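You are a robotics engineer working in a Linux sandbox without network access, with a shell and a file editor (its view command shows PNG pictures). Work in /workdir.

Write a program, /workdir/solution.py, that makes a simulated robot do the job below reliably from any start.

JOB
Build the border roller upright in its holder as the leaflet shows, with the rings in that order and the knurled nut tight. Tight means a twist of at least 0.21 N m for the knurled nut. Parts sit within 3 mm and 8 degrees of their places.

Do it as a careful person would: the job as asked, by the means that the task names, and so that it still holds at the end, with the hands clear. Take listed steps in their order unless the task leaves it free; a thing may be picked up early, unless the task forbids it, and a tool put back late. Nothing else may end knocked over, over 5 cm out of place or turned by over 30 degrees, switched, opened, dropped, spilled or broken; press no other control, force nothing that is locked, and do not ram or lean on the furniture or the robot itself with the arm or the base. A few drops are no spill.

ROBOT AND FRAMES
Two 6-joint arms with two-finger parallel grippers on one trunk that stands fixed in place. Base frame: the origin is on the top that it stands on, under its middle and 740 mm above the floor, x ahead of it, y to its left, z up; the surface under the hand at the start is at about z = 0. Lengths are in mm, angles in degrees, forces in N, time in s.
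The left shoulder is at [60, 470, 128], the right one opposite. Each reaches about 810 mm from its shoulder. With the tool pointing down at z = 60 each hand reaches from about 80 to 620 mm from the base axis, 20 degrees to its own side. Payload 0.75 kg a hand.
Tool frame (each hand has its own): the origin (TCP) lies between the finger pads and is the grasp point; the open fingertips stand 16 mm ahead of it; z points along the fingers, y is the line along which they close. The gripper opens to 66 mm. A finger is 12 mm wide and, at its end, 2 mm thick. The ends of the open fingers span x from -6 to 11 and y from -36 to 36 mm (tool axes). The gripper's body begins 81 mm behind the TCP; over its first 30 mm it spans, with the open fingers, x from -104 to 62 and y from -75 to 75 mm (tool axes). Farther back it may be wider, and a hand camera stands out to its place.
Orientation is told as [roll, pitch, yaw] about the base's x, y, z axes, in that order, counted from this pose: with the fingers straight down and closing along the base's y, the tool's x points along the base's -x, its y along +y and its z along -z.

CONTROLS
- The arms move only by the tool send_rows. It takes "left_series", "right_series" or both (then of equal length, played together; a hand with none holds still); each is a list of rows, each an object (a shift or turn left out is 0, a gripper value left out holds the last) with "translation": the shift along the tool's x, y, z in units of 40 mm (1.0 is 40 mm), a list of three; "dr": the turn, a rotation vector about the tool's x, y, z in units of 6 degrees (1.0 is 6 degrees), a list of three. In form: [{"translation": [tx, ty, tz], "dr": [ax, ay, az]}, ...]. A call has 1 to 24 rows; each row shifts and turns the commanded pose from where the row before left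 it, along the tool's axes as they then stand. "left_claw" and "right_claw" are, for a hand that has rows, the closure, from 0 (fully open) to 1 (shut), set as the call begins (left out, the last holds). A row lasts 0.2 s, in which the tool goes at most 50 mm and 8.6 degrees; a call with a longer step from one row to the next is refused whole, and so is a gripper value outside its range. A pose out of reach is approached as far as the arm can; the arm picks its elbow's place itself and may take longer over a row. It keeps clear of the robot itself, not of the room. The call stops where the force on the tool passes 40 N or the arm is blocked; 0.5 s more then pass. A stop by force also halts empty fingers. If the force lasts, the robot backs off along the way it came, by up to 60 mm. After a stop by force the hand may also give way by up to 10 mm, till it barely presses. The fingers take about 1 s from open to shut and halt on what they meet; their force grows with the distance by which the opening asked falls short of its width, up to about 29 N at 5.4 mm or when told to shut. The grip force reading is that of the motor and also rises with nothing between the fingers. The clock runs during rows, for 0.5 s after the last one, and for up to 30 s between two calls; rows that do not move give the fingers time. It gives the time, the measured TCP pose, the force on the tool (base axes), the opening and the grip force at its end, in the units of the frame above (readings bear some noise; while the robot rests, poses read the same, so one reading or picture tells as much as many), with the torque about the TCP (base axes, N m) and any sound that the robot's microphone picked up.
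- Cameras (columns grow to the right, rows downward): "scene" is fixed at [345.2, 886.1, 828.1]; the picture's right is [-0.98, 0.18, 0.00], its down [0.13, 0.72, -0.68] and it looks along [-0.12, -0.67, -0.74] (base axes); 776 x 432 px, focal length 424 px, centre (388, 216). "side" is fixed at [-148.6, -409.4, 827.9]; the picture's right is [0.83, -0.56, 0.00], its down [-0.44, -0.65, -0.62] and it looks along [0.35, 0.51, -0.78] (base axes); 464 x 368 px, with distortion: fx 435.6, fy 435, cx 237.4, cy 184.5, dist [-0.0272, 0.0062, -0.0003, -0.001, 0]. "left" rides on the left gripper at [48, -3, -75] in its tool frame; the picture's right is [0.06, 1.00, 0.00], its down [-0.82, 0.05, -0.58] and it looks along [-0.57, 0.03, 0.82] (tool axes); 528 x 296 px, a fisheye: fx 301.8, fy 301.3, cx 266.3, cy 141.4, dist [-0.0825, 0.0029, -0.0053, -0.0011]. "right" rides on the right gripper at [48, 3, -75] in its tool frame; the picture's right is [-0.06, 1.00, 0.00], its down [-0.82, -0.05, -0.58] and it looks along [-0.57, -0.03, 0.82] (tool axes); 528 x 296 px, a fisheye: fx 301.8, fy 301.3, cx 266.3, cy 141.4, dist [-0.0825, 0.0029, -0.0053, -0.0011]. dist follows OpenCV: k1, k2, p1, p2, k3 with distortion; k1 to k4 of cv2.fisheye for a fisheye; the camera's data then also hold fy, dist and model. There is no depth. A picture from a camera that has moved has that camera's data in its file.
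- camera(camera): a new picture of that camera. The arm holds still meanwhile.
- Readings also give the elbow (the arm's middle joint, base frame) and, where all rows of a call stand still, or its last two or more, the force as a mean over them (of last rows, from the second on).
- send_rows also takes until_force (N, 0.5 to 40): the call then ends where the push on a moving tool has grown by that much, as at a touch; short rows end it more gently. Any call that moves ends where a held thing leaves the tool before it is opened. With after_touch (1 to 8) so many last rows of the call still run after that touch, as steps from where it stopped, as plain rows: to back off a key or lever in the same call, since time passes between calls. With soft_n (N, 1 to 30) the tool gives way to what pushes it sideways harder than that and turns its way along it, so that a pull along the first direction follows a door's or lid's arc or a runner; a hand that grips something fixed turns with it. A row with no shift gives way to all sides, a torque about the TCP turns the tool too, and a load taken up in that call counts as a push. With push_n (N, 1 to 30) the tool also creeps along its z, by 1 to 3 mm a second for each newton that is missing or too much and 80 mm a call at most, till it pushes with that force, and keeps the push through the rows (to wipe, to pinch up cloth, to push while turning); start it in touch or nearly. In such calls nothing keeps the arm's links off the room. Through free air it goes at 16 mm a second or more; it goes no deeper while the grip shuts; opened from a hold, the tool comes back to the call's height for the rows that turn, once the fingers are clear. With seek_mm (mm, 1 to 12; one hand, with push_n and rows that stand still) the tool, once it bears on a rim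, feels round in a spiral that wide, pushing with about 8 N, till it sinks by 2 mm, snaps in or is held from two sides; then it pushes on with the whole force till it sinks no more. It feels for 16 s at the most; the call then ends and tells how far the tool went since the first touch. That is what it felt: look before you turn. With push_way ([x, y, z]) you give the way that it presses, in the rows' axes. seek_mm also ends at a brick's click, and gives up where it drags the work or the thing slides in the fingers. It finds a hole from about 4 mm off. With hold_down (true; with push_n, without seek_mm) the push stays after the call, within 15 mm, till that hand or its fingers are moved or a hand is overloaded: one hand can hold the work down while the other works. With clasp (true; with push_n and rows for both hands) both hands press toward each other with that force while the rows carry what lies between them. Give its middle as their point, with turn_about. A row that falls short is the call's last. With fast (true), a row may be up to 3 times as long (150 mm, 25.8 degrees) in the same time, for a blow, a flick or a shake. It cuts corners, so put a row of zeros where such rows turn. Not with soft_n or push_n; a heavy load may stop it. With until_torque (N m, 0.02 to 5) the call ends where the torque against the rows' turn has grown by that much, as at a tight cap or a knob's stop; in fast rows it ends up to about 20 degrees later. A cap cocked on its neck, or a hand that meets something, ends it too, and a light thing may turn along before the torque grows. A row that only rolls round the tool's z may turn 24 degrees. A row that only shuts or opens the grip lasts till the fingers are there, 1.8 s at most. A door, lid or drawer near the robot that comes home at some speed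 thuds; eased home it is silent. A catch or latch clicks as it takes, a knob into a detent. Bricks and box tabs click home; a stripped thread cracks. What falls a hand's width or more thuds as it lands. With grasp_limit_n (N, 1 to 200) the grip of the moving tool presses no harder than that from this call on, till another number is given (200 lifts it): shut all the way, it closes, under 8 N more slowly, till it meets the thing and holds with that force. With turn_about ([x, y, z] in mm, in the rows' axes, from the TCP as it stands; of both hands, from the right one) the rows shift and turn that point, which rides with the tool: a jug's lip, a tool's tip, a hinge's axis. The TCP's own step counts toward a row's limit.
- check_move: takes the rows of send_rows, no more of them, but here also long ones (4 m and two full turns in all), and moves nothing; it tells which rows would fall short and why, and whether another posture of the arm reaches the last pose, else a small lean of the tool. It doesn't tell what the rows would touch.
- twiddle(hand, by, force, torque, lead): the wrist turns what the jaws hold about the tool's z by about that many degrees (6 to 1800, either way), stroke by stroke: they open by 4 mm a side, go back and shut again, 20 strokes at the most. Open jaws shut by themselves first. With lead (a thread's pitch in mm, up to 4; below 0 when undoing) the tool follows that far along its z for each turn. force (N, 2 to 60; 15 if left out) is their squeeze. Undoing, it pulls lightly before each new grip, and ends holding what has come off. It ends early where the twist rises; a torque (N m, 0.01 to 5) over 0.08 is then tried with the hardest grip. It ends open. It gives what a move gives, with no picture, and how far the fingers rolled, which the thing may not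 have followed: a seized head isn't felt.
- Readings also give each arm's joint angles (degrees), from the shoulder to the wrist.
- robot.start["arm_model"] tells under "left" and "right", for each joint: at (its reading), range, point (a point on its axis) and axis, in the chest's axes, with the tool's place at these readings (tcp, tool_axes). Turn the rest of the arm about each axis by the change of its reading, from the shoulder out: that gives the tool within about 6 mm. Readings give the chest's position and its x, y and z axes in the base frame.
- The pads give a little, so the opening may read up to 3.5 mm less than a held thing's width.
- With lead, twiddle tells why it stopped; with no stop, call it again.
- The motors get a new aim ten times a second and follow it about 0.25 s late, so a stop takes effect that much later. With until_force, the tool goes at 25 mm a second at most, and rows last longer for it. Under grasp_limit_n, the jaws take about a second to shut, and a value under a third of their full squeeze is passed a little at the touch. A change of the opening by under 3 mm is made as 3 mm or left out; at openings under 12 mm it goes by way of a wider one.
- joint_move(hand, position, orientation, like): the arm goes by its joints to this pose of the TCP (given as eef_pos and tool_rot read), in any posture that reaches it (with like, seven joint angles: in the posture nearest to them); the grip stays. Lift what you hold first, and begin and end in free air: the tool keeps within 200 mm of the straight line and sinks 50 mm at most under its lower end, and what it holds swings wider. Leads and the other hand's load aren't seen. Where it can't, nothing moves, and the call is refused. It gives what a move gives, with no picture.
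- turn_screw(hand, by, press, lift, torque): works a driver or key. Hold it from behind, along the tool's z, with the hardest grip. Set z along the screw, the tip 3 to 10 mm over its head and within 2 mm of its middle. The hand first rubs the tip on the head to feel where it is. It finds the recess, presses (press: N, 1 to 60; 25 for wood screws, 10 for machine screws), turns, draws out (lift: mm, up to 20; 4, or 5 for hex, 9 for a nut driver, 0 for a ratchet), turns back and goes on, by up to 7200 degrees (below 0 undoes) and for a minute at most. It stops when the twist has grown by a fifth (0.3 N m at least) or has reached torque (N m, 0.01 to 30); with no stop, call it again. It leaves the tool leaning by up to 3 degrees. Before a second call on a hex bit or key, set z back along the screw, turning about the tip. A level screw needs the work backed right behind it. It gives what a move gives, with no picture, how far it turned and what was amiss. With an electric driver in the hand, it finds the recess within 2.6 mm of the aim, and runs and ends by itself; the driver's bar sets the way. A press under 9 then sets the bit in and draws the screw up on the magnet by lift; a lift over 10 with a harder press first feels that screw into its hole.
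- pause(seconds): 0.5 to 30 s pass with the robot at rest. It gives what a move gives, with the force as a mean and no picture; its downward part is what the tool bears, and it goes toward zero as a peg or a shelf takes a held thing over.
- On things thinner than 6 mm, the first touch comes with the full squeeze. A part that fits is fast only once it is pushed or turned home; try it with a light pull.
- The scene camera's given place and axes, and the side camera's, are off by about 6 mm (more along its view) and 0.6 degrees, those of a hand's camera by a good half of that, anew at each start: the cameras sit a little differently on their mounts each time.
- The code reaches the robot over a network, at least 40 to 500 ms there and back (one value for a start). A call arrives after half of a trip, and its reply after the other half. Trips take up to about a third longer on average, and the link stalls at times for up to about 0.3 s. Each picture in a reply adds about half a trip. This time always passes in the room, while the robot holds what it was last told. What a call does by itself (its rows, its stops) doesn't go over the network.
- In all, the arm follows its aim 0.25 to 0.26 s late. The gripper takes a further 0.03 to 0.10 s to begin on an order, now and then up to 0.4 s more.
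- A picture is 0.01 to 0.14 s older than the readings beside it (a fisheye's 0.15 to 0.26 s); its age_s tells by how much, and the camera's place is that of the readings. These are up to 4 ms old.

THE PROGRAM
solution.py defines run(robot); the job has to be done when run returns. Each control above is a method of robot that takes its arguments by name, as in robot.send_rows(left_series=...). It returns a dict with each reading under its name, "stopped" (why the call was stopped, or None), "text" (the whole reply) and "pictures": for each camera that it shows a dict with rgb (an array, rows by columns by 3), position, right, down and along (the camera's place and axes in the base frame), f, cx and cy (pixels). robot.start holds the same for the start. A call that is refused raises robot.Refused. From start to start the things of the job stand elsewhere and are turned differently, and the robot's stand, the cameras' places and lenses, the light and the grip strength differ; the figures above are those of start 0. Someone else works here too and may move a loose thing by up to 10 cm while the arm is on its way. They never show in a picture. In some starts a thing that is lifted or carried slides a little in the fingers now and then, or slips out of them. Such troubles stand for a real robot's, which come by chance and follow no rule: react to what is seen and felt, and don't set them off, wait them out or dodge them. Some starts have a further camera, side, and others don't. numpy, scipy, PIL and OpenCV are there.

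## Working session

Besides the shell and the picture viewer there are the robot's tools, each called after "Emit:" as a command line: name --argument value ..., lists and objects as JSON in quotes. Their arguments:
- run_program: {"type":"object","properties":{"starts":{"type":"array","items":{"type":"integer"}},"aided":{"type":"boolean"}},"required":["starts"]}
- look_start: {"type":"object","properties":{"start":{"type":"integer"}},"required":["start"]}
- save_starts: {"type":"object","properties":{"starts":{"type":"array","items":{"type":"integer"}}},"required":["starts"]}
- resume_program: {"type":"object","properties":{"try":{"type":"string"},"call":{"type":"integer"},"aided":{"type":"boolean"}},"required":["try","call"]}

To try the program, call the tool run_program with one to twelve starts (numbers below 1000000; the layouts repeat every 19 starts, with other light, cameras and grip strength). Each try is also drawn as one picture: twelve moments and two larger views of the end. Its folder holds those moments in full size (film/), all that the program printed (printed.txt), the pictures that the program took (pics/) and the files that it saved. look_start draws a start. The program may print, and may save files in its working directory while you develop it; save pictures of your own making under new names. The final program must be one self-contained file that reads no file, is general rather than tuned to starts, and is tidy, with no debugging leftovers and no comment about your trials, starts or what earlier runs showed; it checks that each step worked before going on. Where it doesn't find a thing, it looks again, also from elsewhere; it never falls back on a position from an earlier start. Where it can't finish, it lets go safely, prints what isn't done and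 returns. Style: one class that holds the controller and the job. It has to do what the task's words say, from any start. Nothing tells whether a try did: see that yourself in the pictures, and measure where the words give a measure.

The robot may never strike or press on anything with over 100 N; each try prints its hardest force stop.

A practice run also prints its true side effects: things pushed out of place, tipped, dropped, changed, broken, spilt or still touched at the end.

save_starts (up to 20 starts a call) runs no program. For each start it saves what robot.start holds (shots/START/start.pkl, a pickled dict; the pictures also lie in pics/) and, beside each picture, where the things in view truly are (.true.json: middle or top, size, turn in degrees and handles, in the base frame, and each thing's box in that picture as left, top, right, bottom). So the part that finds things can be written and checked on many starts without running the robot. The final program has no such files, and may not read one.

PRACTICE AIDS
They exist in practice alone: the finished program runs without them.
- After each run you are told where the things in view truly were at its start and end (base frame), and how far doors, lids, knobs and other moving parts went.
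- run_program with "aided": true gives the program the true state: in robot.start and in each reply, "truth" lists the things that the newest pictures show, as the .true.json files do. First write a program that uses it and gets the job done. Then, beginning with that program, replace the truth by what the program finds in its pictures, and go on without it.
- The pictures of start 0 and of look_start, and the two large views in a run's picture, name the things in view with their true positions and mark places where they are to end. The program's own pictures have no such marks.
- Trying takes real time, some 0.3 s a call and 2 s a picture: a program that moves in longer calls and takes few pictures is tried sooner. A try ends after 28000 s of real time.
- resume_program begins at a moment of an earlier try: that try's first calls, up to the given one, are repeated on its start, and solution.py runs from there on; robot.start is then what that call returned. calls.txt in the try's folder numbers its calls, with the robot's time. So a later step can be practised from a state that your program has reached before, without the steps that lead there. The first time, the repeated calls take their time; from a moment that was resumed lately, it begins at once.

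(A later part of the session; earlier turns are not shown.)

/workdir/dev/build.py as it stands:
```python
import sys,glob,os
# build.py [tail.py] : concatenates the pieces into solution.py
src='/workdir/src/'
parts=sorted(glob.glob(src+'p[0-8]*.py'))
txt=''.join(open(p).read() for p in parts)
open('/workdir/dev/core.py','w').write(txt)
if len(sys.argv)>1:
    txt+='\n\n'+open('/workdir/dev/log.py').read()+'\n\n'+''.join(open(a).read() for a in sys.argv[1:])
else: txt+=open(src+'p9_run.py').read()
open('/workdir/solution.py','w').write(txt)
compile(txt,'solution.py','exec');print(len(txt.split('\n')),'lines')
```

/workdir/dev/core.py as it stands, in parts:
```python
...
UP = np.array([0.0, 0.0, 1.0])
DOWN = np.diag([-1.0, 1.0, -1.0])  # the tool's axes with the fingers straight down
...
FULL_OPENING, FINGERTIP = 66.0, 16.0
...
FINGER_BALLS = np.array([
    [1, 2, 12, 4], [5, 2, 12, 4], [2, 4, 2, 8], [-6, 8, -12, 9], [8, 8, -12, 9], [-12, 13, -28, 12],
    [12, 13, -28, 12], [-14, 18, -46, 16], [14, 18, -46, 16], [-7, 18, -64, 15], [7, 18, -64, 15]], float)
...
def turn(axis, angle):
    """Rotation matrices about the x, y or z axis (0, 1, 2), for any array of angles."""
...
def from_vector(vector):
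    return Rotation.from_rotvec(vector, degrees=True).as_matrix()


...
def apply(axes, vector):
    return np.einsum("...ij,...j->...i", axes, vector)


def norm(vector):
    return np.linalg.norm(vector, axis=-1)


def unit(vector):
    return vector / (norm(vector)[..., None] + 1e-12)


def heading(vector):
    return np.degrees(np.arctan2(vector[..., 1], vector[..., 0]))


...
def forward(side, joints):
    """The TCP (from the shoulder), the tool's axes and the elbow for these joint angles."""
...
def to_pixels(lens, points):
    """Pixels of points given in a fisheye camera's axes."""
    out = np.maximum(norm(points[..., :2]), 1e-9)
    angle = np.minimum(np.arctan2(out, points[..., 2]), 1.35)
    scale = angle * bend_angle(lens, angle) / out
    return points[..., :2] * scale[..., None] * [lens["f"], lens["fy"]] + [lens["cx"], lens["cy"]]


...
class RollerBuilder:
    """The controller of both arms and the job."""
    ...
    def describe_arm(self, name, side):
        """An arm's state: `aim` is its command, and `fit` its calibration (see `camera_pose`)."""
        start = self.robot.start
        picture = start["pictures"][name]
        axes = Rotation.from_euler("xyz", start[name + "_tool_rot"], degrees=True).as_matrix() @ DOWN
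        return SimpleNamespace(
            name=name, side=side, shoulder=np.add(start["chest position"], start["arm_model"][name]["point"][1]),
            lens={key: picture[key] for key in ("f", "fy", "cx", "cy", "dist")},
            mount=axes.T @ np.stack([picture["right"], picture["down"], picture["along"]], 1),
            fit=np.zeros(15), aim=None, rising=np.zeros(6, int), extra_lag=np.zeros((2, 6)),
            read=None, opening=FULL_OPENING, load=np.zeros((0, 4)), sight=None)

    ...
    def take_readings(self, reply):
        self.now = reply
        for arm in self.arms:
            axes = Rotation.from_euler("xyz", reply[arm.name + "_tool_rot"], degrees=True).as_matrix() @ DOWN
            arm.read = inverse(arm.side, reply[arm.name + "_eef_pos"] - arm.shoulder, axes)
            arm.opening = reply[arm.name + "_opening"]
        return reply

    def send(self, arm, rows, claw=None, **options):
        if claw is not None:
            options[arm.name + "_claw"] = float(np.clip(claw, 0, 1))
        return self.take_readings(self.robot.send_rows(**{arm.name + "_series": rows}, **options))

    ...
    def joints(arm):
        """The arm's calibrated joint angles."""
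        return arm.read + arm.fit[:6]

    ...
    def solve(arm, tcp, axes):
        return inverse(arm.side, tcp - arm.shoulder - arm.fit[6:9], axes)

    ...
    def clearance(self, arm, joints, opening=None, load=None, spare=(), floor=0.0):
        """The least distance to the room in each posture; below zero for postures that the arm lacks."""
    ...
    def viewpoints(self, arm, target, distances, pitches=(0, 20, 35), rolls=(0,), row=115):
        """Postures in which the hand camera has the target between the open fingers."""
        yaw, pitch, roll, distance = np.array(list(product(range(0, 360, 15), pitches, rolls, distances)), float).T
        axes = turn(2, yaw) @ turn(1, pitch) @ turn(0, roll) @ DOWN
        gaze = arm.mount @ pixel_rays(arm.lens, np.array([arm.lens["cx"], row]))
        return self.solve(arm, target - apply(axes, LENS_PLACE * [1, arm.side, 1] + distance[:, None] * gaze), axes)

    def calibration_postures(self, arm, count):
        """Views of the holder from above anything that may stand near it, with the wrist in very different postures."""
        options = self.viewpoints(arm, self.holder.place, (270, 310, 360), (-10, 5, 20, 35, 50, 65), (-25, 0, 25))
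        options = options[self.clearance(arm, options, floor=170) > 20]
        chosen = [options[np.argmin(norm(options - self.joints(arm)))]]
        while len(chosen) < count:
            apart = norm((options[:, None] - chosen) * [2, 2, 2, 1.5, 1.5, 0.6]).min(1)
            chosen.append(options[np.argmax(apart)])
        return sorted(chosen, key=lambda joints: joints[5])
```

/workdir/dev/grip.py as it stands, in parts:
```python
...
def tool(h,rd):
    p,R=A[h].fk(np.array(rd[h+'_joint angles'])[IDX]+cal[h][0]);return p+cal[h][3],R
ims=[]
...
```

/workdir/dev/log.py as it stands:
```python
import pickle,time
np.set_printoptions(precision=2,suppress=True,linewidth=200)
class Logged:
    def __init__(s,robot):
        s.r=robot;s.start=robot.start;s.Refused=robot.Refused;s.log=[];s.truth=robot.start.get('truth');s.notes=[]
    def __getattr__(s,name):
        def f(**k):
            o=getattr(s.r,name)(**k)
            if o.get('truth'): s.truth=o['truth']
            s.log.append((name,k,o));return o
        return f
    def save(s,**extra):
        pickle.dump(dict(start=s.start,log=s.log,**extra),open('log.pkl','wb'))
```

```bash
cd /workdir/runs; ls; cat 006*/printed.txt
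```

```text
002_start0
003_start0
004_start10
005_start10
006_start0
006_start12
right True [  0. -35. 105.   0. 105.   0.] [-0.6  -0.3   0.14  0.37  0.06 -0.5 ] 5 1.7
left True [  0. -35. 105.   0. 105.   0.] [ 0.39  0.21 -0.42 -0.15 -0.09  0.45] 8 1.6
left True [-10.   0.  70.   0. 100. 160.] [-0.42 -0.07  0.31  0.1  -0.1   0.08] 15 3.6
left True [ 30. -15.  85.   0. 100. 160.] [-0.31 -0.13  0.09  0.09  0.42 -1.02] 18 1.7
left True [ 30. -15.  85.   0. 115.  45.] [ 0.34  0.28 -0.37 -0.14 -0.52  0.1 ] 24 2.2
left True [ 50.  15.  55.   0. 115.   0.] [-0.09 -0.62  1.21 -0.12 -0.09 -0.14] 27 1.5
left True [ 50.   0.  70.   0. 115. -45.] [ 0.29 -0.27  0.55  0.02 -0.05  0.31] 31 1.3
left True [  50.    0.   70.    0.  100. -160.] [ 0.2   0.46 -0.43 -0.26 -0.15 -0.34] 36 2.2
left True [  30.  -15.   85.    0.  100. -160.] [-0.32  0.23 -0.26  0.03  0.54  0.03] 39 1.2
left True [ 40.   0.  70.   0. 115.   0.] [-0.19 -0.06  0.03 -0.03 -0.17 -0.3 ] 46 2.8
left True [  0. -15.  85.   0. 115.  45.] [-0.03 -0.33  0.37  0.23 -0.02  0.05] 50 2.1
left True [  0. -35. 105.   0. 105.   0.] [ 0.18  0.31 -0.32  0.22  0.11 -0.06] 54 1.6
right True [-10.   0.  70.   0. 100. 160.] [ 0.52 -0.12  0.19 -0.24 -0.25  0.16] 60 4.1
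right True [ 30. -15.  85.   0. 100. 160.] [ 0.38  0.06  0.23 -0.35  0.07  0.87] 64 1.5
right True [ 30. -15.  85.   0. 115.  45.] [-0.07 -0.14 -0.52  0.23 -0.03  0.04] 69 2.7
right True [ 50.  15.  55.   0. 115.   0.] [-0.34 -0.12  0.81  0.11 -0.38 -0.  ] 73 1.7
right True [ 50.   0.  70.   0. 115. -45.] [ 0.09  0.26 -0.27  0.08  0.45  0.15] 77 1.5
right True [  50.    0.   70.    0.  100. -160.] [ 0.12 -0.1   0.33 -0.24  0.16  0.01] 82 2.5
right True [  30.  -15.   85.    0.  100. -160.] [-0.2  -0.29  0.28  0.06 -0.19 -0.48] 85 1.2
right True [ 40.   0.  70.   0. 115.   0.] [-0.14  0.2   0.16  0.08 -0.56 -0.31] 91 4.8
right True [  0. -15.  85.   0. 115.  45.] [ 0.07  0.24 -0.21  0.07  0.26 -0.13] 96 2.1
right True [  0. -35. 105.   0. 105.   0.] [-0.29 -0.07 -0.12  0.08 -0.    0.23] 99 1.5
left True [  49.84   26.91   43.78   -1.75  104.6  -160.67] [-0.24 -0.28  0.61 -0.05 -0.42  0.25] 107 4.7
left True [  52.73  -51.95  139.08   -8.29   38.97 -150.27] [-0.34  0.21  0.07  0.85  0.34 -0.72] 111 1.7
left True [ 101.6   -25.19  124.05  -55.26   71.01 -112.18] [ 0.31  0.35 -0.77  0.34 -0.02  0.52] 114 1.5
left True [ 27.47 -19.87 109.96  24.88  95.52  -0.22] [ 0.12 -0.2  -0.05 -0.7   0.16 -0.08] 123 5.3
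left True [ 76.22  39.23  30.14  -7.8  117.66 133.02] [ 0.15  0.08 -0.37 -0.21  0.25  0.21] 128 2.3
left True [ 86.87  -8.39  99.07 -19.06  72.08 151.13] [-0.33  0.14  0.03  0.18 -0.07 -0.03] 131 1.3
left True [ 46.85 -38.06 136.66  18.4   33.52 155.95] [ 0.23 -0.    0.1  -0.68 -0.16  0.37] 136 1.9
left True [  0. -35. 105.   0. 105.   0.] [-0.57 -0.22  0.49  0.13 -0.17 -0.23] 142 2.8
right True [  57.89   47.69   22.01   13.36   81.55 -155.15] [ 0.28  1.56 -2.12 -0.47  0.68  0.35] 149 4.5
right True [  69.43    2.65   97.07  -14.64   26.95 -142.62] [-0.06  0.76 -0.65 -0.13  0.12  0.73] 152 1.2
right True [69.51 19.04 64.04  0.95 86.96 -5.46] [-0.13 -0.56  0.72  0.14 -0.35 -0.13] 159 3.6
right True [47.8  25.11 63.99 52.62 75.1  82.64] [ 0.38  0.1  -0.4  -0.33 -0.51 -0.36] 165 2.5
right True [ 64.77  43.75  26.52  14.49  77.77 155.76] [ 0.03 -0.97  2.44  0.06 -0.88  0.07] 169 1.5
right True [ 58.42   6.39  92.28  28.55  31.53 163.98] [ 0.    0.16  0.16  0.61  0.13 -0.15] 172 1.4
right True [ 79.99  21.91  60.43 -11.23  56.98 165.63] [0.08 0.44 0.08 0.03 0.46 0.9 ] 176 1.4
right True [  0. -35. 105.   0. 105.   0.] [-0.34 -0.69  0.44  0.15  0.05 -0.5 ] 182 2.6
real 136.42885994911194 110 32
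right True [  0. -35. 105.   0. 105.   0.] [-0.06 -0.19  0.12 -0.21 -0.03 -0.02] 4 1.5
left True [  0. -35. 105.   0. 105.   0.] [ 0.23 -0.43  0.3  -0.21 -0.07 -0.02] 8 1.7
left True [-10.   0.  70.   0. 100. 160.] [-0.24  0.07  0.04  0.23 -0.13  0.28] 14 3.6
left True [ 30. -15.  85.   0. 100. 160.] [ 0.01  0.5  -0.5  -0.03  0.3  -0.13] 18 1.3
left True [ 30. -15.  85.   0. 115.  45.] [ 0.   -0.25  0.21  0.07 -0.37 -0.06] 23 2.1
left True [ 50.  15.  55.   0. 115.   0.] [-0.08  0.11 -0.39  0.01  0.37  0.13] 27 1.6
left True [ 50.   0.  70.   0. 115. -45.] [ 0.06 -0.04  0.47 -0.01 -0.34 -0.03] 30 1.3
left True [  50.    0.   70.    0.  100. -160.] [-0.15  0.12  0.09  0.01  0.3   0.1 ] 35 2.1
left True [  30.  -15.   85.    0.  100. -160.] [ 0.29 -0.05 -0.31  0.   -0.08 -0.02] 38 1.0
left True [ 40.   0.  70.   0. 115.   0.] [ 0.03 -0.27  0.09 -0.02 -0.21 -0.28] 44 2.6
left True [  0. -15.  85.   0. 115.  45.] [-0.41  0.17 -0.31 -0.02  0.23 -0.23] 49 1.8
left True [  0. -35. 105.   0. 105.   0.] [ 0.19  0.09 -0.1   0.01  0.31 -0.11] 52 1.6
right True [-10.   0.  70.   0. 100. 160.] [-0.1   0.06  0.04  0.24  0.06 -0.17] 58 4.0
right True [ 30. -15.  85.   0. 100. 160.] [-0.38 -0.01  0.13  0.02 -0.42  0.23] 62 1.5
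right True [ 30. -15.  85.   0. 115.  45.] [ 0.51  0.17 -0.22 -0.14 -0.    0.05] 67 2.5
right True [ 50.  15.  55.   0. 115.   0.] [-0.1  -0.09 -0.01 -0.2   0.2   0.12] 71 1.7
right True [ 50.   0.  70.   0. 115. -45.] [ 0.11  0.11 -0.27 -0.08 -0.11 -0.02] 75 1.4
right True [  50.    0.   70.    0.  100. -160.] [ 0.07  0.18 -0.23  0.22  0.49  0.06] 80 2.5
right True [  30.  -15.   85.    0.  100. -160.] [ 0.64 -0.57  0.56 -0.1  -0.42  0.51] 83 1.1
right True [ 40.   0.  70.   0. 115.   0.] [-0.2  -0.16  0.35 -0.05  0.21 -0.52] 89 2.9
right True [  0. -15.  85.   0. 115.  45.] [-0.38  0.35 -0.62  0.3   0.08 -0.07] 93 4.7
right True [  0. -35. 105.   0. 105.   0.] [ 0.48 -0.08  0.11 -0.23  0.08  0.22] 97 1.6
left True [  75.02    1.04   98.16  -26.93   30.35 -166.16] [-0.42  0.27 -0.28  0.91  0.27 -0.47] 106 5.1
left True [  82.24   33.06   42.06  -30.1    75.15 -164.78] [ 0.17 -0.16  0.24 -0.31 -0.17  0.45] 108 1.1
left True [ 60.86  13.63  72.03   2.44  84.65 -14.16] [ 0.28  0.36 -0.22 -0.26  0.41  0.09] 116 4.3
left True [47.17 32.52 42.99 41.16 93.38 76.87] [-0.07 -0.07 -0.06 -0.29 -0.3  -0.08] 121 2.4
left True [ 81.5   41.32  25.81 -10.83  89.68 125.44] [ 0.15  0.96 -1.72 -0.03  0.67 -0.41] 124 1.5
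left True [ 47.97   4.49  94.76  40.    36.91 148.21] [-0.07 -0.05  0.33  0.64 -0.53 -0.01] 129 2.1
left True [ 72.21  13.6   72.87  -5.39  51.76 156.93] [-0.17 -0.66  0.89  0.29 -0.04  0.27] 132 1.5
left True [  0. -35. 105.   0. 105.   0.] [ 0.33 -0.16 -0.32 -0.09 -0.02  0.9 ] 138 2.4
right True [  78.56  -28.45  126.42  -43.82   42.18 -142.  ] [-0.34  0.13 -0.11  0.26  0.39 -0.19] 146 4.9
right True [  78.15   40.99   27.88  -45.6   113.6  -127.04] [ 0.05 -0.16 -0.37 -0.06 -0.03 -0.25] 150 1.7
right True [ 83.09   3.66  87.32 -41.11  98.57 -47.76] [-0.17 -0.01  0.19  0.1  -0.63 -0.02] 154 1.6
right True [31.33 -7.04 97.59 25.16 93.46  3.08] [ 0.03  0.29 -0.42 -0.45  0.37  0.49] 159 2.4
right True [ 36.1   23.75  51.6   36.35 107.04  91.35] [ 0.01 -0.15  0.38  0.07  0.01 -0.1 ] 163 1.8
right True [ 58.25 -35.04 130.64   0.68  30.04 159.64] [-0.06 -0.17  0.27  0.2   0.19  0.1 ] 167 1.8
right True [ 78.83  24.96  54.43 -23.54  90.55 167.61] [ 0.14 -0.15  0.64  0.01 -0.51  0.27] 171 1.5
right True [  0. -35. 105.   0. 105.   0.] [ 0.35  0.01 -0.18  0.19  0.47  0.3 ] 176 2.2
real 127.96907114982605 109 32
```

```bash
cd /workdir/dev; cat > dat.py <<'EOF'
from core import *
import pickle,glob
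from PIL import Image
np.set_printoptions(precision=2,suppress=True,linewidth=200)
def load(run): return pickle.load(open(glob.glob(f'/workdir/runs/{run}*/data.pkl')[0],'rb'))
def tile(ims,cols,out='/tmp/m.png',s=1):
    h=max(i.shape[0] for i in ims);w=max(i.shape[1] for i in ims);W=np.zeros((h*((len(ims)+cols-1)//cols),w*cols,3),np.uint8)
    for k,i in enumerate(ims):
        if i.ndim==2: i=np.stack([i]*3,-1)
        W[k//cols*h:k//cols*h+i.shape[0],k%cols*w:k%cols*w+i.shape[1]]=np.clip(i,0,255)
    if s!=1: W=cv2.resize(W,None,fx=s,fy=s,interpolation=cv2.INTER_AREA if s<1 else cv2.INTER_CUBIC)
    Image.fromarray(W).save(out)
EOF
python3 - <<'EOF'
from dat import *
D=load('006_start12')
tile([s['pic']['rgb'][::-1,::-1] for s in D['shots']],5,s=.72)
for run in('006_start0','006_start12'):
  D=load(run)
  for h,sd in(('left',-1),('right',1)):
    A=[];B=[];C=[];E=[]
    for s in D['shots']:
        if s['hand']!=h: continue
        n=s['now'];c=s['pic'];Rc=np.stack([c['right'],c['down'],c['along']],1)
        R=Rotation.from_euler('xyz',n[h+'_tool_rot'],degrees=True).as_matrix()@DOWN;p,Rj,_=forward(sd,np.delete(n[h+'_joint angles'],2))
        A.append((R,Rj,Rc));B.append((np.array(n[h+'_eef_pos']),p,np.array(c['position'])))
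    A=np.array(A);B=np.array(B)
    for i,j,nm in((0,1,'tool-joint'),(0,2,'tool-cam'),(1,2,'joint-cam')):
        r=Rotation.from_matrix(np.swapaxes(A[:,i],1,2)@A[:,j]);m=r.mean();d=(r*m.inv()).as_rotvec(degrees=True)
        X=np.concatenate([np.tile(np.eye(3),(len(A),1,1)),A[:,1]],2).reshape(-1,6);y=(B[:,j]-B[:,i]).ravel();k=np.linalg.lstsq(X,y,rcond=None)[0]
        print(run,h,nm,d.std(0).round(3).tolist(),(y-X@k).std().round(2),k,m.as_rotvec(degrees=True))
EOF
```

```text
006_start0 left tool-joint [0.05, 0.056, 0.043] 0.23 [ -60.   -470.   -127.99    0.06    0.05   -0.02] [-0.02  0.05  0.04]
006_start0 left tool-cam [0.123, 0.072, 0.051] 0.15 [  0.12  -0.39  -0.73  48.06  -2.91 -74.67] [-28.08 -26.42  83.71]
006_start0 left joint-cam [0.093, 0.086, 0.055] 0.22 [ 60.12 469.61 127.26  48.    -2.96 -74.66] [-28.11 -26.46  83.66]
006_start0 right tool-joint [0.043, 0.036, 0.048] 0.16 [ -60.01  470.1  -128.08    0.11    0.06   -0.1 ] [ 0.    0.05 -0.05]
006_start0 right tool-cam [0.083, 0.098, 0.027] 0.12 [ -0.83  -0.97  -0.2   48.04   2.89 -74.7 ] [-26.9  -28.55  90.31]
006_start0 right joint-cam [0.083, 0.099, 0.046] 0.18 [  59.18 -471.07  127.88   47.93    2.83  -74.6 ] [-26.93 -28.6   90.35]
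006_start12 left tool-joint [0.027, 0.052, 0.054] 0.22 [ -59.94 -470.06 -127.99    0.06    0.      0.06] [0.02 0.05 0.06]
006_start12 left tool-cam [0.04, 0.069, 0.036] 0.14 [  0.4   -0.2   -0.74  48.07  -2.92 -74.63] [-28.1  -26.45  83.54]
006_start12 left joint-cam [0.046, 0.07, 0.043] 0.18 [ 60.34 469.86 127.24  48.01  -2.93 -74.7 ] [-28.16 -26.46  83.48]
006_start12 right tool-joint [0.038, 0.05, 0.049] 0.2 [ -59.96  470.   -128.37    0.19   -0.06   -0.29] [ 0.01  0.05 -0.04]
006_start12 right tool-cam [0.081, 0.076, 0.048] 0.16 [  0.49  -1.4   -0.28  48.08   2.83 -74.67] [-26.85 -28.53  90.14]
006_start12 right joint-cam [0.085, 0.061, 0.05] 0.21 [  60.45 -471.41  128.09   47.89    2.89  -74.37] [-26.89 -28.57  90.18]
```

View /tmp/m.png

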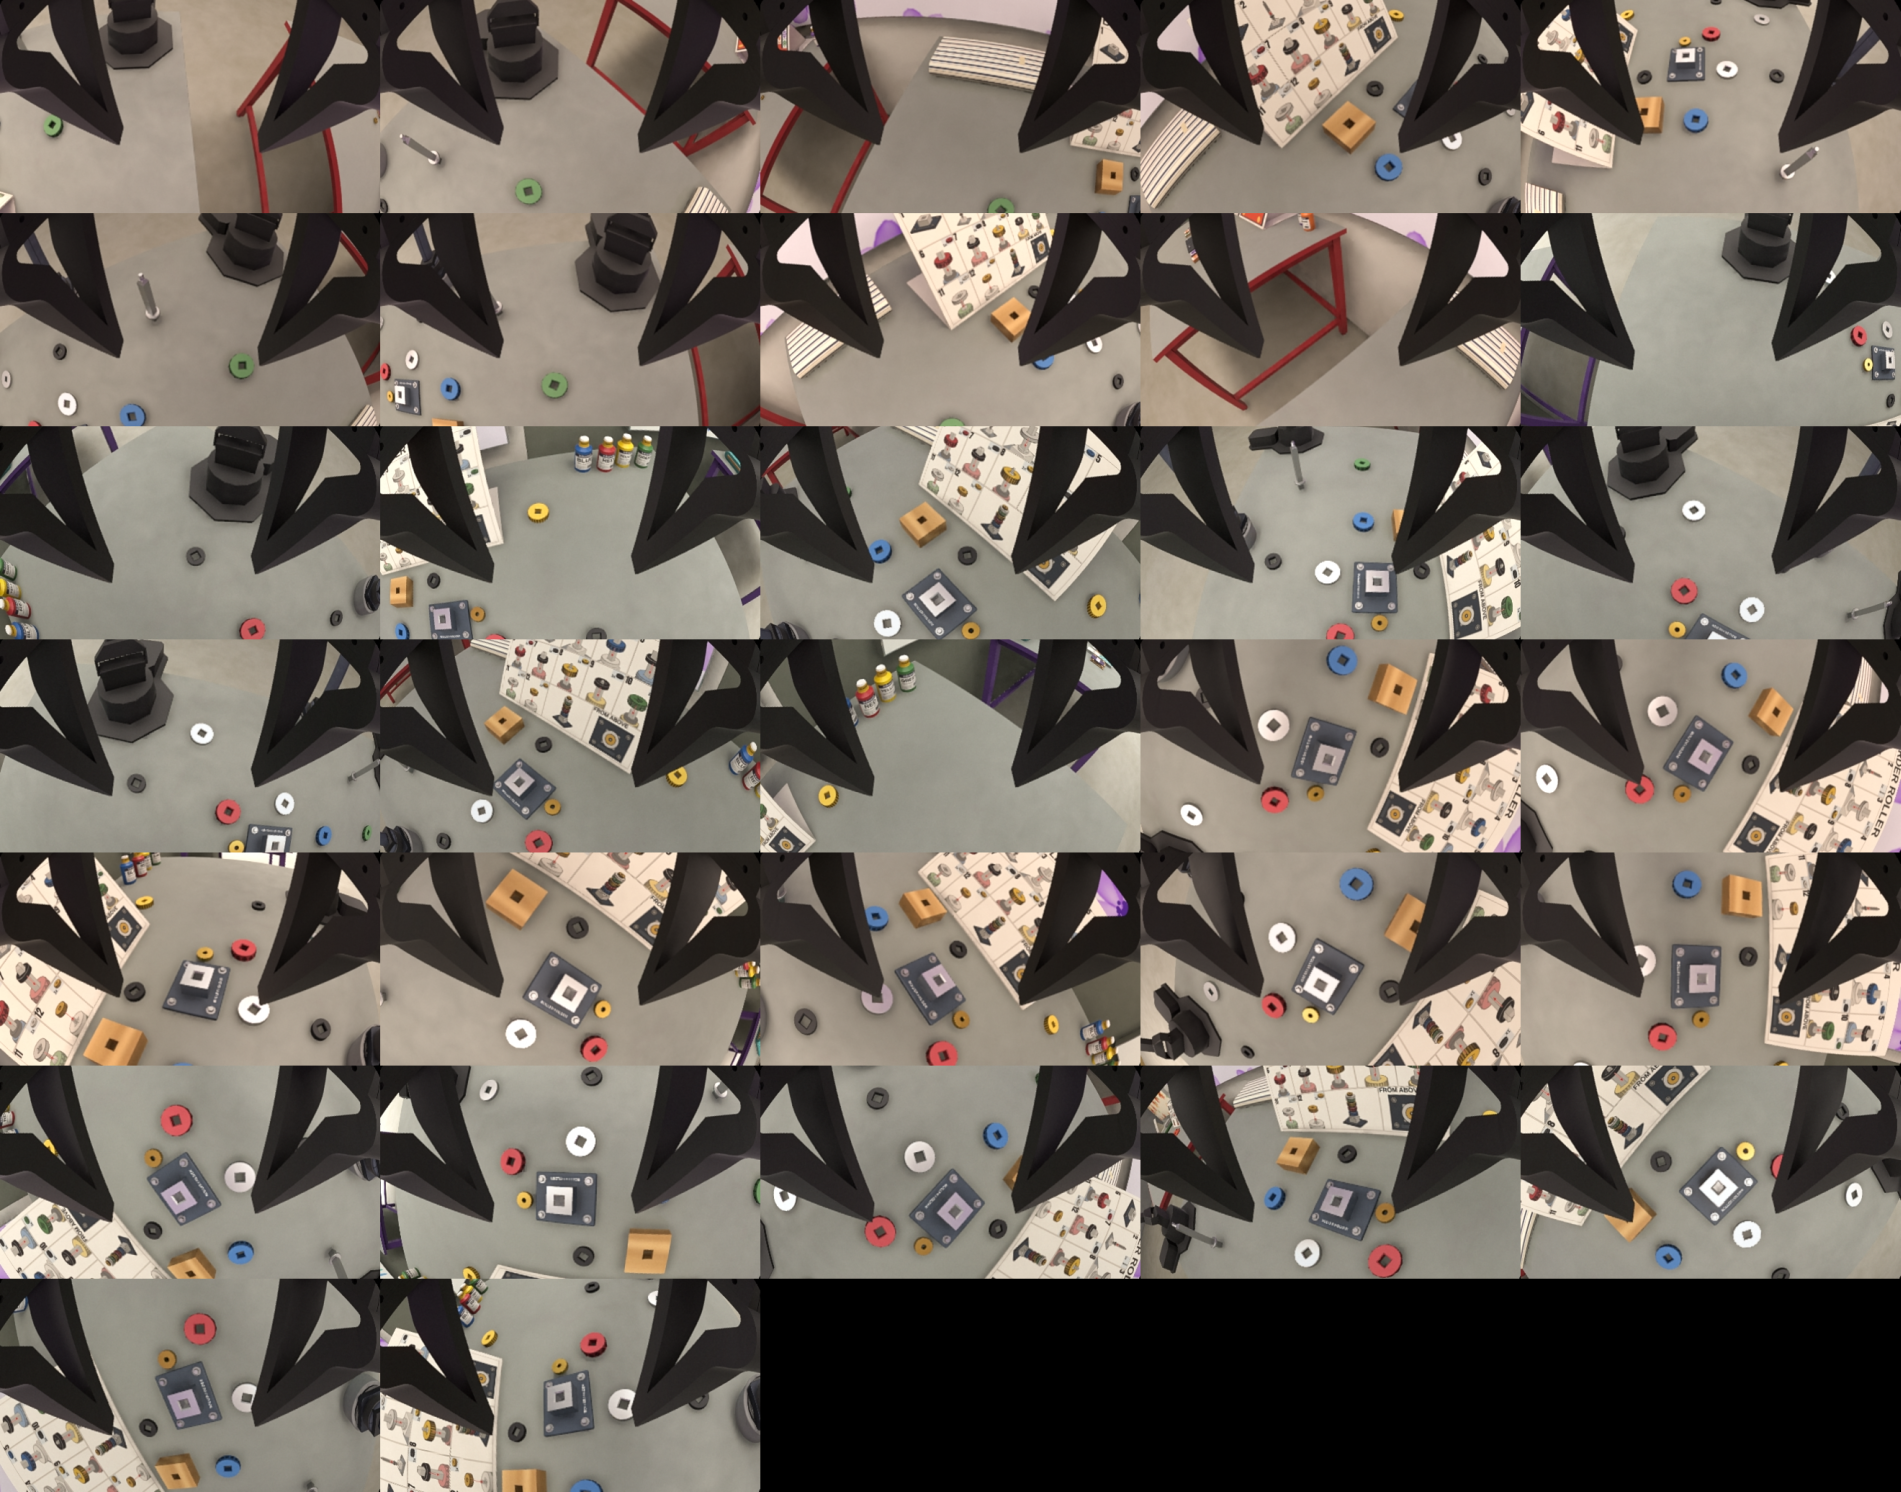

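```bash
cd /workdir/src && cat > p1_cam.py <<'EOF'


# ------------------------------------------------------------------ pictures

LENS_PLACE = np.array([48.0, 3.0, -74.5])  # on the right hand; the left one is its mirror image
# Expected errors of six joint readings, the shoulder's place, and the camera's place and turn on its mount.
FIT_SPREAD = np.array([1.5, 1.5, 1.5, 2.5, 2.5, 2.5, 4, 4, 4, 3, 3, 5, 0.4, 0.4, 0.4])
WORK_AREA = np.array([[-80.0, -620.0], [700.0, 720.0]])


def bend_angle(lens, angle):
    square = angle * angle
    k1, k2, k3, k4 = lens["dist"]
    return 1 + square * (k1 + square * (k2 + square * (k3 + square * k4)))


def to_pixels(lens, points):
    """Pixels of points given in a fisheye camera's axes."""
    out = np.maximum(np.hypot(points[..., 0], points[..., 1]), 1e-9)
    angle = np.minimum(np.arctan2(out, points[..., 2]), 1.35)
    scale = angle * bend_angle(lens, angle) / out
    return points[..., :2] * scale[..., None] * [lens["f"], lens["fy"]] + [lens["cx"], lens["cy"]]


def pixel_rays(lens, pixels):
    flat = (pixels - [lens["cx"], lens["cy"]]) / [lens["f"], lens["fy"]]
    angle = norm(flat)
    for _ in range(10):
        angle = norm(flat) / bend_angle(lens, angle)
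    return np.concatenate([unit(flat) * np.sin(angle)[..., None], np.cos(angle)[..., None]], -1)


def camera_pose(arm, read, fit):
    """The true place and axes of a hand camera; `fit` holds the errors that FIT_SPREAD lists."""
    tcp, axes, _ = forward(arm.side, read + fit[:6])
    place = LENS_PLACE * [1, arm.side, 1] + arm.mount @ fit[9:12]
    return arm.shoulder + fit[6:9] + tcp + axes @ place, axes @ arm.mount @ from_vector(fit[12:])


def eye(view):
    return camera_pose(view.arm, view.read, view.arm.fit)


def project(view, points):
    place, axes = eye(view)
    return to_pixels(view.arm.lens, (points - place) @ axes)


def sample(image, pixels):
    """The image at an array of pixels with two or more axes; zero outside it."""
    grid = pixels.reshape(-1, pixels.shape[-2], 2).astype(np.float32)
    out = cv2.remap(image, grid, None, cv2.INTER_LINEAR)
    return out.reshape(pixels.shape[:-1] + image.shape[2:])


def plane(area, height, step):
    """A grid of points on a level plane; its first axis runs along x and its second along y."""
    x, y = np.meshgrid(*(np.arange(low, high, step) for low, high in area.T), indexing="ij")
    return np.stack([x, y, np.full_like(x, height)], -1)


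def around(place, reach):
    return place[:2] + np.array([[-reach], [reach]])


def from_above(view, grid):
    """The picture laid onto a grid of points, and where it is not hidden by the fingers."""
    pixels = project(view, grid)
    return sample(view.image, pixels), sample(view.clear, pixels) > 0.99


def correlate(field, kernel):
    return cv2.filter2D(field.astype(np.float32), -1, kernel.astype(np.float32), borderType=cv2.BORDER_CONSTANT)


def like_table(colours):
    """Which colours, given as shares of the table's, could be the bare table's."""
    level = colours.mean(-1)
    return (level > 0.7) & (level < 1.25) & (np.ptp(colours, axis=-1) < 0.13 * level)


def edge_field(views, grid):
    """Edges that the views agree on in a plane, as complex numbers at twice the angle of their normal."""
    total, weights = np.zeros(grid.shape[:2], complex), np.zeros(grid.shape[:2])
    colours = np.zeros(grid.shape)
    for view in views:
        image, seen = from_above(view, grid)
        slope = cv2.Sobel(image, -1, 0, 1) / 8 + 1j * cv2.Sobel(image, -1, 1, 0) / 8
        edge = (slope * slope).sum(-1)
        offset = eye(view)[0] - grid
        weight = cv2.erode(seen.astype(np.uint8), np.ones((3, 3))) * offset[..., 2] / norm(offset) ** 3 * 1e6
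        total += weight * edge / (np.abs(edge) + 0.04 ** 2)
        colours += weight[..., None] * image
        weights += weight
    return total / (weights + 0.3), colours / (weights[..., None] + 1e-6), weights


def match_outline(field, points, tangents, step):
    """How well an edge field bears out an outline that is laid on each of its cells, up to 1."""
    half = int(np.abs(points[:, :2]).max() / step) + 4
    kernel = np.zeros((2 * half + 1, 2 * half + 1), complex)
    cells = np.round(points[:, :2] / step).astype(int) + half
    np.add.at(kernel, tuple(cells.T), -(tangents[:, 0] + 1j * tangents[:, 1]) ** 2 / len(points))
    return correlate(field.real, kernel.real) + correlate(field.imag, kernel.imag)


def peaks(score, floor, apart, most):
    """Cells of the highest local maxima of a score."""
    cells = np.argwhere((score == maximum_filter(score, apart)) & (score > floor))
    return sorted(map(tuple, cells), key=lambda cell: -score[cell])[:most]


def find_edges(view, thing, reach):
    """Searches the picture across a thing's expected outline, by `reach` pixels either way."""
    place, axes = eye(view)
    points, tangents = thing.outline((place - thing.place) @ thing.axes)
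    seen = (points @ thing.axes.T + thing.place - place) @ axes
    pixels = to_pixels(view.arm.lens, seen)
    along = unit(to_pixels(view.arm.lens, seen + 0.1 * tangents @ thing.axes.T @ axes) - pixels)
    across = along[:, ::-1] * [-1, 1]
    offsets = np.arange(-reach - 1.5, reach + 1.6, 0.5)
    probes = pixels[:, None] + offsets[:, None] * across[:, None]
    shown = (sample(view.clear, probes[:, len(offsets) // 2 + np.array([-3, 0, 3])]) > 0.99).all(1)
    profile = sum(sample(view.image, probes + shift * along[:, None]) for shift in (-1.5, 0, 1.5)) / 3
    slope = norm(profile[:, 3:] - profile[:, :-3])
    offsets = (offsets[3:] + offsets[:-3]) / 2
    crest = np.where((slope[:, 1:-1] >= slope[:, 2:]) & (slope[:, 1:-1] >= slope[:, :-2]), slope[:, 1:-1], 0)
    best = np.argmax(np.sqrt(crest) * np.exp(-0.5 * (offsets[1:-1] / reach) ** 2), 1)
    before, top, after = (slope[np.arange(len(best)), best + shift] for shift in range(3))
    offset = offsets[best + 1] + 0.25 * np.clip((after - before) / np.maximum(2 * top - before - after, 1e-6), -2, 2)
    found = shown & (crest.max(1) > 0) & (top > view.grain)
    return SimpleNamespace(
        view=view, thing=thing, points=points[found], across=across[found], offset=offset[found],
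        pixels=(pixels + offset[:, None] * across)[found], shown=int(shown.sum()), total=len(points))


def adjust(marks, things, freedom, softness, arms=()):
    """Moves the things, and calibrates the arms, till the outlines lie on the edges that were marked.

    `freedom` is the expected error of each thing along and about the x, y and z of the base frame.
    """
    marks = [mark for mark in marks if len(mark.points)]
    free = np.flatnonzero(freedom)
    starts = [(thing.place, thing.axes) for thing in things]
    fixed = [eye(mark.view) for mark in marks]

    def misses(values):
        for i, arm in enumerate(arms):
            arm.fit = values[15 * i:15 * i + 15] * FIT_SPREAD
        for thing, (place, axes), share in zip(things, starts, values[15 * len(arms):].reshape(len(things), -1)):
            change = np.zeros(6)
            change[free] = share * np.asarray(freedom)[free]
            thing.place, thing.axes = place + change[:3], from_vector(change[3:]) @ axes
        out = []
        for mark, (place, axes) in zip(marks, [eye(mark.view) for mark in marks] if arms else fixed):
            seen = (mark.points @ mark.thing.axes.T + mark.thing.place - place) @ axes
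            miss = ((to_pixels(mark.view.arm.lens, seen) - mark.pixels) * mark.across).sum(1) / softness
            out.append(np.sign(miss) * np.sqrt(np.log1p(miss * miss)) * softness)
        return np.concatenate(out + [values])

    first = np.concatenate([arm.fit / FIT_SPREAD for arm in arms] + [np.zeros(len(free) * len(things))])
    misses(least_squares(misses, first, max_nfev=15, ftol=1e-4).x)


def snap(thing, views, freedom, reaches=(5, 3, 2)):
    """Fits a thing to its edges in the views; gives the share of its visible outline that they bear out."""
    for reach in reaches:
        adjust([find_edges(view, thing, reach) for view in views], [thing], freedom, reach / 4)
    return support(thing, views)


def support(thing, views, least=0.4):
    marks = [find_edges(view, thing, 3) for view in views]
    marks = [mark for mark in marks if mark.shown > least * mark.total]
    return sum((np.abs(mark.offset) < 1.2).sum() for mark in marks) / max(sum(mark.shown for mark in marks), 1)
EOF
cat > p2_shapes.py <<'EOF'


# ------------------------------------------------------------------ the things of the job

PLATE, PLATE_TOP, PLATE_ROUNDING = (45.1, 55.1), 9.0, 4.1
BOSS, BOSS_TOP, SOCKET_MOUTH = 22.2, 34.4, 9.25


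def circle(radius, height, count, middle=(0, 0)):
    """Points, tangents and outward normals of a level circle."""
    out = turn(2, np.arange(count) * 360 / count)
    return out[..., 0] * radius + [*middle, height], out[..., 1], out[..., 0]


def rectangle(half_x, half_y, height, count, part=0.85):
    """Points, tangents and outward normals of the middle part of a level rectangle's sides."""
    sides = np.repeat(turn(2, np.arange(4) * 90), count, 0)
    run = np.tile(np.linspace(-part, part, count), 4)[:, None]
    return (sides[..., 0] + run * sides[..., 1]) * [half_x, half_y, 0] + height * UP, sides[..., 1], sides[..., 0]


def joined(*pieces):
    """Points and tangents of several pieces of outline, each with a mask of what is visible."""
    return (np.vstack([piece[0][shown] for piece, shown in pieces]),
            np.vstack([piece[1][shown] for piece, shown in pieces]))


def holder_outline(viewer):
    def beside_boss(points):
        heights = np.linspace(0, 1, 6)[:, None] * (BOSS_TOP - points[:, 2]) / (viewer[2] - points[:, 2])
        return np.abs((points + heights[..., None] * (viewer - points))[..., :2]).max(-1).min(0) > BOSS + 3

    points, tangents, normals = rectangle(PLATE[0] - PLATE_ROUNDING, PLATE[1] - PLATE_ROUNDING, 0, 14, 0.9)
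    points[:, 2] = np.where(((viewer - points) * normals).sum(1) > 0, PLATE_ROUNDING, PLATE_TOP - PLATE_ROUNDING)
    rim = unit(np.cross(tangents, viewer - points))
    points = points + rim * PLATE_ROUNDING * np.sign((rim * normals).sum(1))[:, None]
    pieces = [((points, tangents), beside_boss(points)), (rectangle(BOSS, BOSS, BOSS_TOP, 10), slice(None)),
              (rectangle(SOCKET_MOUTH, SOCKET_MOUTH, BOSS_TOP, 4, 0.7), slice(None))]
    for middle in product((-32, 32), (-42, 42)):
        washer = circle(7.3, 9.3, 10, middle)
        facing = ((viewer - washer[0]) * washer[2]).sum(1) > -0.3 * viewer[2]
        pieces.append((washer, beside_boss(washer[0]) & facing))
    return joined(*pieces)


def spot_holder(view, area, yaws):
    """The best place and yaw in one picture for the holder's dark plate on the bare table, with a score."""
    step = 3.0
    grid = plane(area, 6.0, step)
    image, seen = from_above(view, grid)
    level = image.mean(-1)
    dark = seen & (level > 0.25) & (level < 0.8) & (image[..., 2] > 1.12 * image[..., 0]) & (np.ptp(image, axis=-1) < 0.42)
    bare = seen & like_table(image)
    best = (0.0, None, None)
    for yaw in yaws:
        local = plane(np.array([[-90, -90], [91, 91]]), 0, step) @ turn(2, yaw)
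        out = (np.abs(local[..., :2]) - PLATE).max(-1)
        inside, outside = (out > -16) & (out < 0), (out > 0) & (out < 14)
        score = correlate(dark, inside / inside.sum()) * correlate(bare, outside / outside.sum())
        if score.max() > best[0]:
            best = (score.max(), grid[np.unravel_index(score.argmax(), score.shape)] * [1, 1, 0], yaw)
    return best
EOF
cat > p4_see.py <<'EOF'

    # ---------------------------------------------------------------- looking

    def photograph(self, arm):
        """A picture from a hand at rest, with the posture that it was taken in."""
        self.send(arm, [{}])
        picture = self.robot.camera(camera=arm.name)["pictures"][arm.name]
        return SimpleNamespace(arm=arm, read=arm.read, opening=arm.opening, rgb=picture["rgb"])

    def learn_sight(self, arm, views):
        """Learns which pixels the open fingers hide, the table's colour and the camera's grain."""
        pictures = np.array([cv2.blur(view.rgb, (3, 3)) for view in views], np.float32)
        brightest = np.sort(pictures.max(-1), axis=0)[-2]
        hidden = cv2.morphologyEx((brightest < 0.55 * np.percentile(brightest, 80)).astype(np.uint8),
                                  cv2.MORPH_OPEN, np.ones((3, 3)))
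        clear = (cv2.dilate(hidden, np.ones((9, 9))) == 0).astype(np.float32)
        clear[:2] = clear[-2:] = clear[:, :2] = clear[:, -2:] = 0
        grid = plane(np.array([[80, -420], [420, 420]]), 0, 8)
        colours = []
        for view, picture in zip(views, pictures):
            pixels = project(view, grid)
            colours.append(sample(picture, pixels)[sample(clear, pixels) > 0.99])
        arm.sight = SimpleNamespace(clear=clear, table=np.median(np.vstack(colours), axis=0))

    def develop(self, view):
        """Adds the colours as shares of the table's, the mask of the free pixels and the least telling contrast."""
        arm = view.arm
        image = cv2.GaussianBlur(view.rgb.astype(np.float32), (0, 0), 0.7) / arm.sight.table.astype(np.float32)
        view.clear = arm.sight.clear
        if view.opening < FULL_OPENING - 3:
            rays = pixel_rays(arm.lens, np.indices(image.shape[1::-1]).T.astype(float))
            rays = rays @ (arm.mount @ from_vector(arm.fit[12:])).T
            lens = LENS_PLACE * [1, arm.side, 1] + arm.mount @ arm.fit[9:12]
            view.clear = view.clear.copy()
            for ball, side in product(FINGER_BALLS + [0, view.opening / 2, 0, 0], (-1, 1)):
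                offset = ball[:3] * [1, side, 1] - lens
                view.clear[rays @ offset > np.sqrt(offset @ offset - ball[3] ** 2)] = 0
        bare = like_table(image) & (view.clear > 0)
        if bare.mean() > 0.05:
            image /= np.median(image[bare], axis=0)
        ripple = norm(image[:, 2:] - image[:, :-2])[view.clear[:, 1:-1] > 0]
        view.image, view.grain = image, max(0.03, 2.5 * np.percentile(ripple, 35))
        return view

    def look(self, arm):
        return self.develop(self.photograph(arm))

    def viewpoints(self, arm, target, distances, pitches=(0, 20, 35), rolls=(0,), row=115):
        """Postures in which the hand camera has the target between the open fingers."""
        yaw, pitch, roll, distance = np.array(list(product(range(0, 360, 15), pitches, rolls, distances)), float).T
        axes = turn(2, yaw) @ turn(1, pitch) @ turn(0, roll) @ DOWN
        gaze = arm.mount @ pixel_rays(arm.lens, np.array([arm.lens["cx"], row]))
        return self.solve(arm, target - apply(axes, LENS_PLACE * [1, arm.side, 1] + distance[:, None] * gaze), axes)

    def calibration_postures(self, arm, count):
        """Views of the holder from above anything that may stand near it, with the wrist in very different postures."""
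        options = self.viewpoints(arm, self.holder.place, (270, 310, 360), (-10, 5, 20, 35, 50, 65), (-25, 0, 25))
        options = options[self.clearance(arm, options, floor=170) > 20]
        chosen = [options[np.argmin(norm(options - self.joints(arm)))]]
        while len(chosen) < count:
            apart = norm((options[:, None] - chosen) * [2, 2, 2, 1.5, 1.5, 0.6]).min(1)
            chosen.append(options[np.argmax(apart)])
        return sorted(chosen, key=lambda joints: joints[5])

    def find_holder(self, views):
        """Sets the holder where most pictures show it; tells whether any did."""
        spots = [spot for spot in (spot_holder(view, WORK_AREA, range(-90, 90, 12)) for view in views) if spot[0] > 0.3]
        if not spots:
            return False
        scores, places, yaws = (np.array(column) for column in zip(*spots))
        near = norm(places[:, None] - places) < 60
        weights = scores * near[np.argmax(near @ scores ** 2)]
        yaw = np.angle(weights @ np.exp(2j * np.radians(yaws)), deg=True) / 2
        self.holder = SimpleNamespace(place=weights @ places / weights.sum(), axes=turn(2, yaw), outline=holder_outline)
        return True

    def calibrate(self, views):
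        """Fits both arms' errors and the holder's pose to all pictures of the holder; tells whether that worked."""
        holder = self.holder
        corners = np.array(list(product((-40, 40), (-50, 50), (6,))), float)
        marks = []
        for view in views:
            yaws = heading(holder.axes[:, 0]) + np.arange(-12, 13, 3)
            score, place, yaw = spot_holder(view, around(holder.place, 150), yaws)
            if score > 0.3:
                pixels = project(view, corners @ turn(2, yaw).T + place)
                marks.append(SimpleNamespace(view=view, thing=holder, points=np.repeat(corners, 2, 0),
                                             pixels=np.repeat(pixels, 2, 0), across=np.tile(np.eye(2), (4, 1))))
        views = [mark.view for mark in marks]
        adjust(marks, [holder], (30, 30, 0, 0, 0, 10), 3.0, self.arms)
        for reach in (6, 4, 2.5, 2):
            adjust([find_edges(view, holder, reach) for view in views], [holder], (30, 30, 0, 0, 0, 10), reach / 4, self.arms)
        return all(sum(support(holder, [view]) > 0.6 for view in views if view.arm is arm) >= 5 for arm in self.arms)
EOF
cat >> ../dev/dat.py <<'EOF'
import time,json
def rebuild(run):
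    D=load(run);b=RollerBuilder(SimpleNamespace(start=D['start']));A={a.name:a for a in b.arms}
    V=[SimpleNamespace(arm=A[s['hand']],read=s['read'],opening=s['now'][s['hand']+'_opening'],rgb=s['pic']['rgb'],tag=s['tag']) for s in D['shots']]
    for a in b.arms: b.learn_sight(a,[v for v in V if v.arm is a and v.tag=='survey'])
    for v in V: b.develop(v)
    return D,b,V
def overlay(v,things,z=2,crop=None,size=90,gain=1):
    im=np.clip(v.rgb*float(gain),0,255).astype(np.uint8)
    if crop is not None:
        c=np.round(project(v,np.array(crop,float))).astype(int);o=c-size;im=cv2.getRectSubPix(im,(2*size+1,2*size+1),(float(c[0]),float(c[1])))
    else: o=np.zeros(2)
    im=cv2.resize(im,None,fx=z,fy=z,interpolation=cv2.INTER_CUBIC)
    for t in things:
        P,_=t.outline((eye(v)[0]-t.place)@t.axes)
        for u in project(v,P@t.axes.T+t.place):
            if np.abs(u).max()<2000: cv2.circle(im,tuple(np.round(((u-o+.5)*z-.5)*16).astype(int)),12,(255,0,0),-1,cv2.LINE_AA,4)
    return im[::-1,::-1]
EOF
cd ../dev; python3 build.py /dev/null; python3 - <<'EOF'
from dat import *
for run in('006_start0','006_start12'):
    t=time.time();D,b,V=rebuild(run);S=[v for v in V if v.tag=='survey']
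    print(np.array([v.grain for v in V[::4]]),[a.sight.table for a in b.arms])
    for v in S:
        s=spot_holder(v,WORK_AREA,range(-90,90,12))
        if s[0]>.12: print(s)
    b.find_holder(S);print(b.holder.place,heading(b.holder.axes[:,0]),time.time()-t)
    print(b.calibrate(V),b.holder.place,heading(b.holder.axes[:,0]),time.time()-t)
    for a in b.arms: print(a.fit)
    print(np.array([support(b.holder,[v]) for v in V]))
    print(np.array([np.median(np.abs(find_edges(v,b.holder,2).offset)) for v in V[18:]]))
tile([overlay(v,[b.holder],3,b.holder.place,70) for v in V[18::2]]+[V[0].clear*255],4)
EOF
```

```text
699 lines
[0.03 0.03 0.03 0.03 0.03 0.03 0.03 0.03] [array([157.67, 154.06, 143.82], dtype=float32), array([166.75, 166.44, 157.55], dtype=float32)]
(np.float32(0.18559758), array([343., 166.,   0.]), 30)
(np.float32(0.1509429), array([349., 178.,   0.]), 18)
(np.float32(0.21855952), array([517.,  64.,   0.]), -66)
(np.float32(0.61251926), array([289., 169.,   0.]), -6)
(np.float32(0.47317135), array([292., 169.,   0.]), -6)
(np.float32(0.5611331), array([289., 175.,   0.]), -6)
(np.float32(0.48775646), array([286., 169.,   0.]), -6)
(np.float32(0.2685412), array([ 283., -518.,    0.]), -90)
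(np.float32(0.1888376), array([ 268., -539.,    0.]), -90)
(np.float32(0.16120058), array([502., 139.,   0.]), -90)
(np.float32(0.5495425), array([265., 181.,   0.]), 6)
(np.float32(0.47925904), array([262., 184.,   0.]), 6)
[280.73 174.42   0.  ] -2.124645482530067 6.164864540100098
True [280.41 146.54   0.  ] -0.4040800337445299 8.135443210601807
[-0.36  0.67 -0.1   2.63 -1.02  0.35  0.23 -0.19  3.33  1.09  3.18  4.66  0.29  0.17  0.09]
[ 0.17  0.7  -0.6  -2.13  2.05  1.67 -0.23  0.19  1.59 -1.02  2.11 -0.76  0.18  0.2   0.21]
[0.96 0.   0.   0.99 1.   1.   0.96 1.   0.   0.   0.   0.   0.   0.95 0.   0.94 0.   0.   0.98 0.99 0.97 0.99 0.91 0.88 1.   0.99 0.96 0.93 1.   1.   0.99 0.97]
[0.29 0.14 0.15 0.15 0.22 0.17 0.14 0.26 0.15 0.23 0.14 0.16 0.13 0.14]
[0.03 0.03 0.03 0.03 0.03 0.03 0.03 0.03] [array([166.88, 154.17, 140.  ], dtype=float32), array([156.02, 152.44, 141.  ], dtype=float32)]
(np.float32(0.48435324), array([ 295., -116.,    0.]), 6)
(np.float32(0.40434173), array([ 298., -140.,    0.]), -6)
(np.float32(0.38273644), array([343., -98.,   0.]), -6)
(np.float32(0.3370317), array([ 352., -131.,    0.]), 6)
(np.float32(0.55794126), array([ 337., -125.,    0.]), -6)
(np.float32(0.50393635), array([ 340., -134.,    0.]), -6)
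(np.float32(0.16496468), array([ 340., -125.,    0.]), -6)
(np.float32(0.49538723), array([ 337., -128.,    0.]), -6)
[ 328.39 -124.82    0.  ] -2.9192724012993145 5.983731269836426
True [336.77 -96.52   0.  ] 0.42948852525962605 7.926105499267578
[ 1.12  0.83 -0.37 -4.76 -1.23  0.59 -0.56 -0.73  2.98  0.27 -2.85  1.47 -0.07  0.09  0.04]
[-0.18  0.05 -0.48  1.81 -1.88 -3.31  0.56  0.73 -0.56 -2.45  0.13  3.1  -0.14  0.18  0.07]
[0.   0.   0.   0.   0.95 0.   0.98 0.   0.   0.95 0.   0.95 0.97 0.96 0.   0.9  0.95 0.   0.96 0.97 0.95 0.99 0.93 0.97 0.97 0.94 0.98 0.94 0.93 0.98 0.93 0.94]
[0.21 0.21 0.13 0.2  0.42 0.17 0.26 0.19 0.24 0.18 0.15 0.26 0.25 0.27]
```

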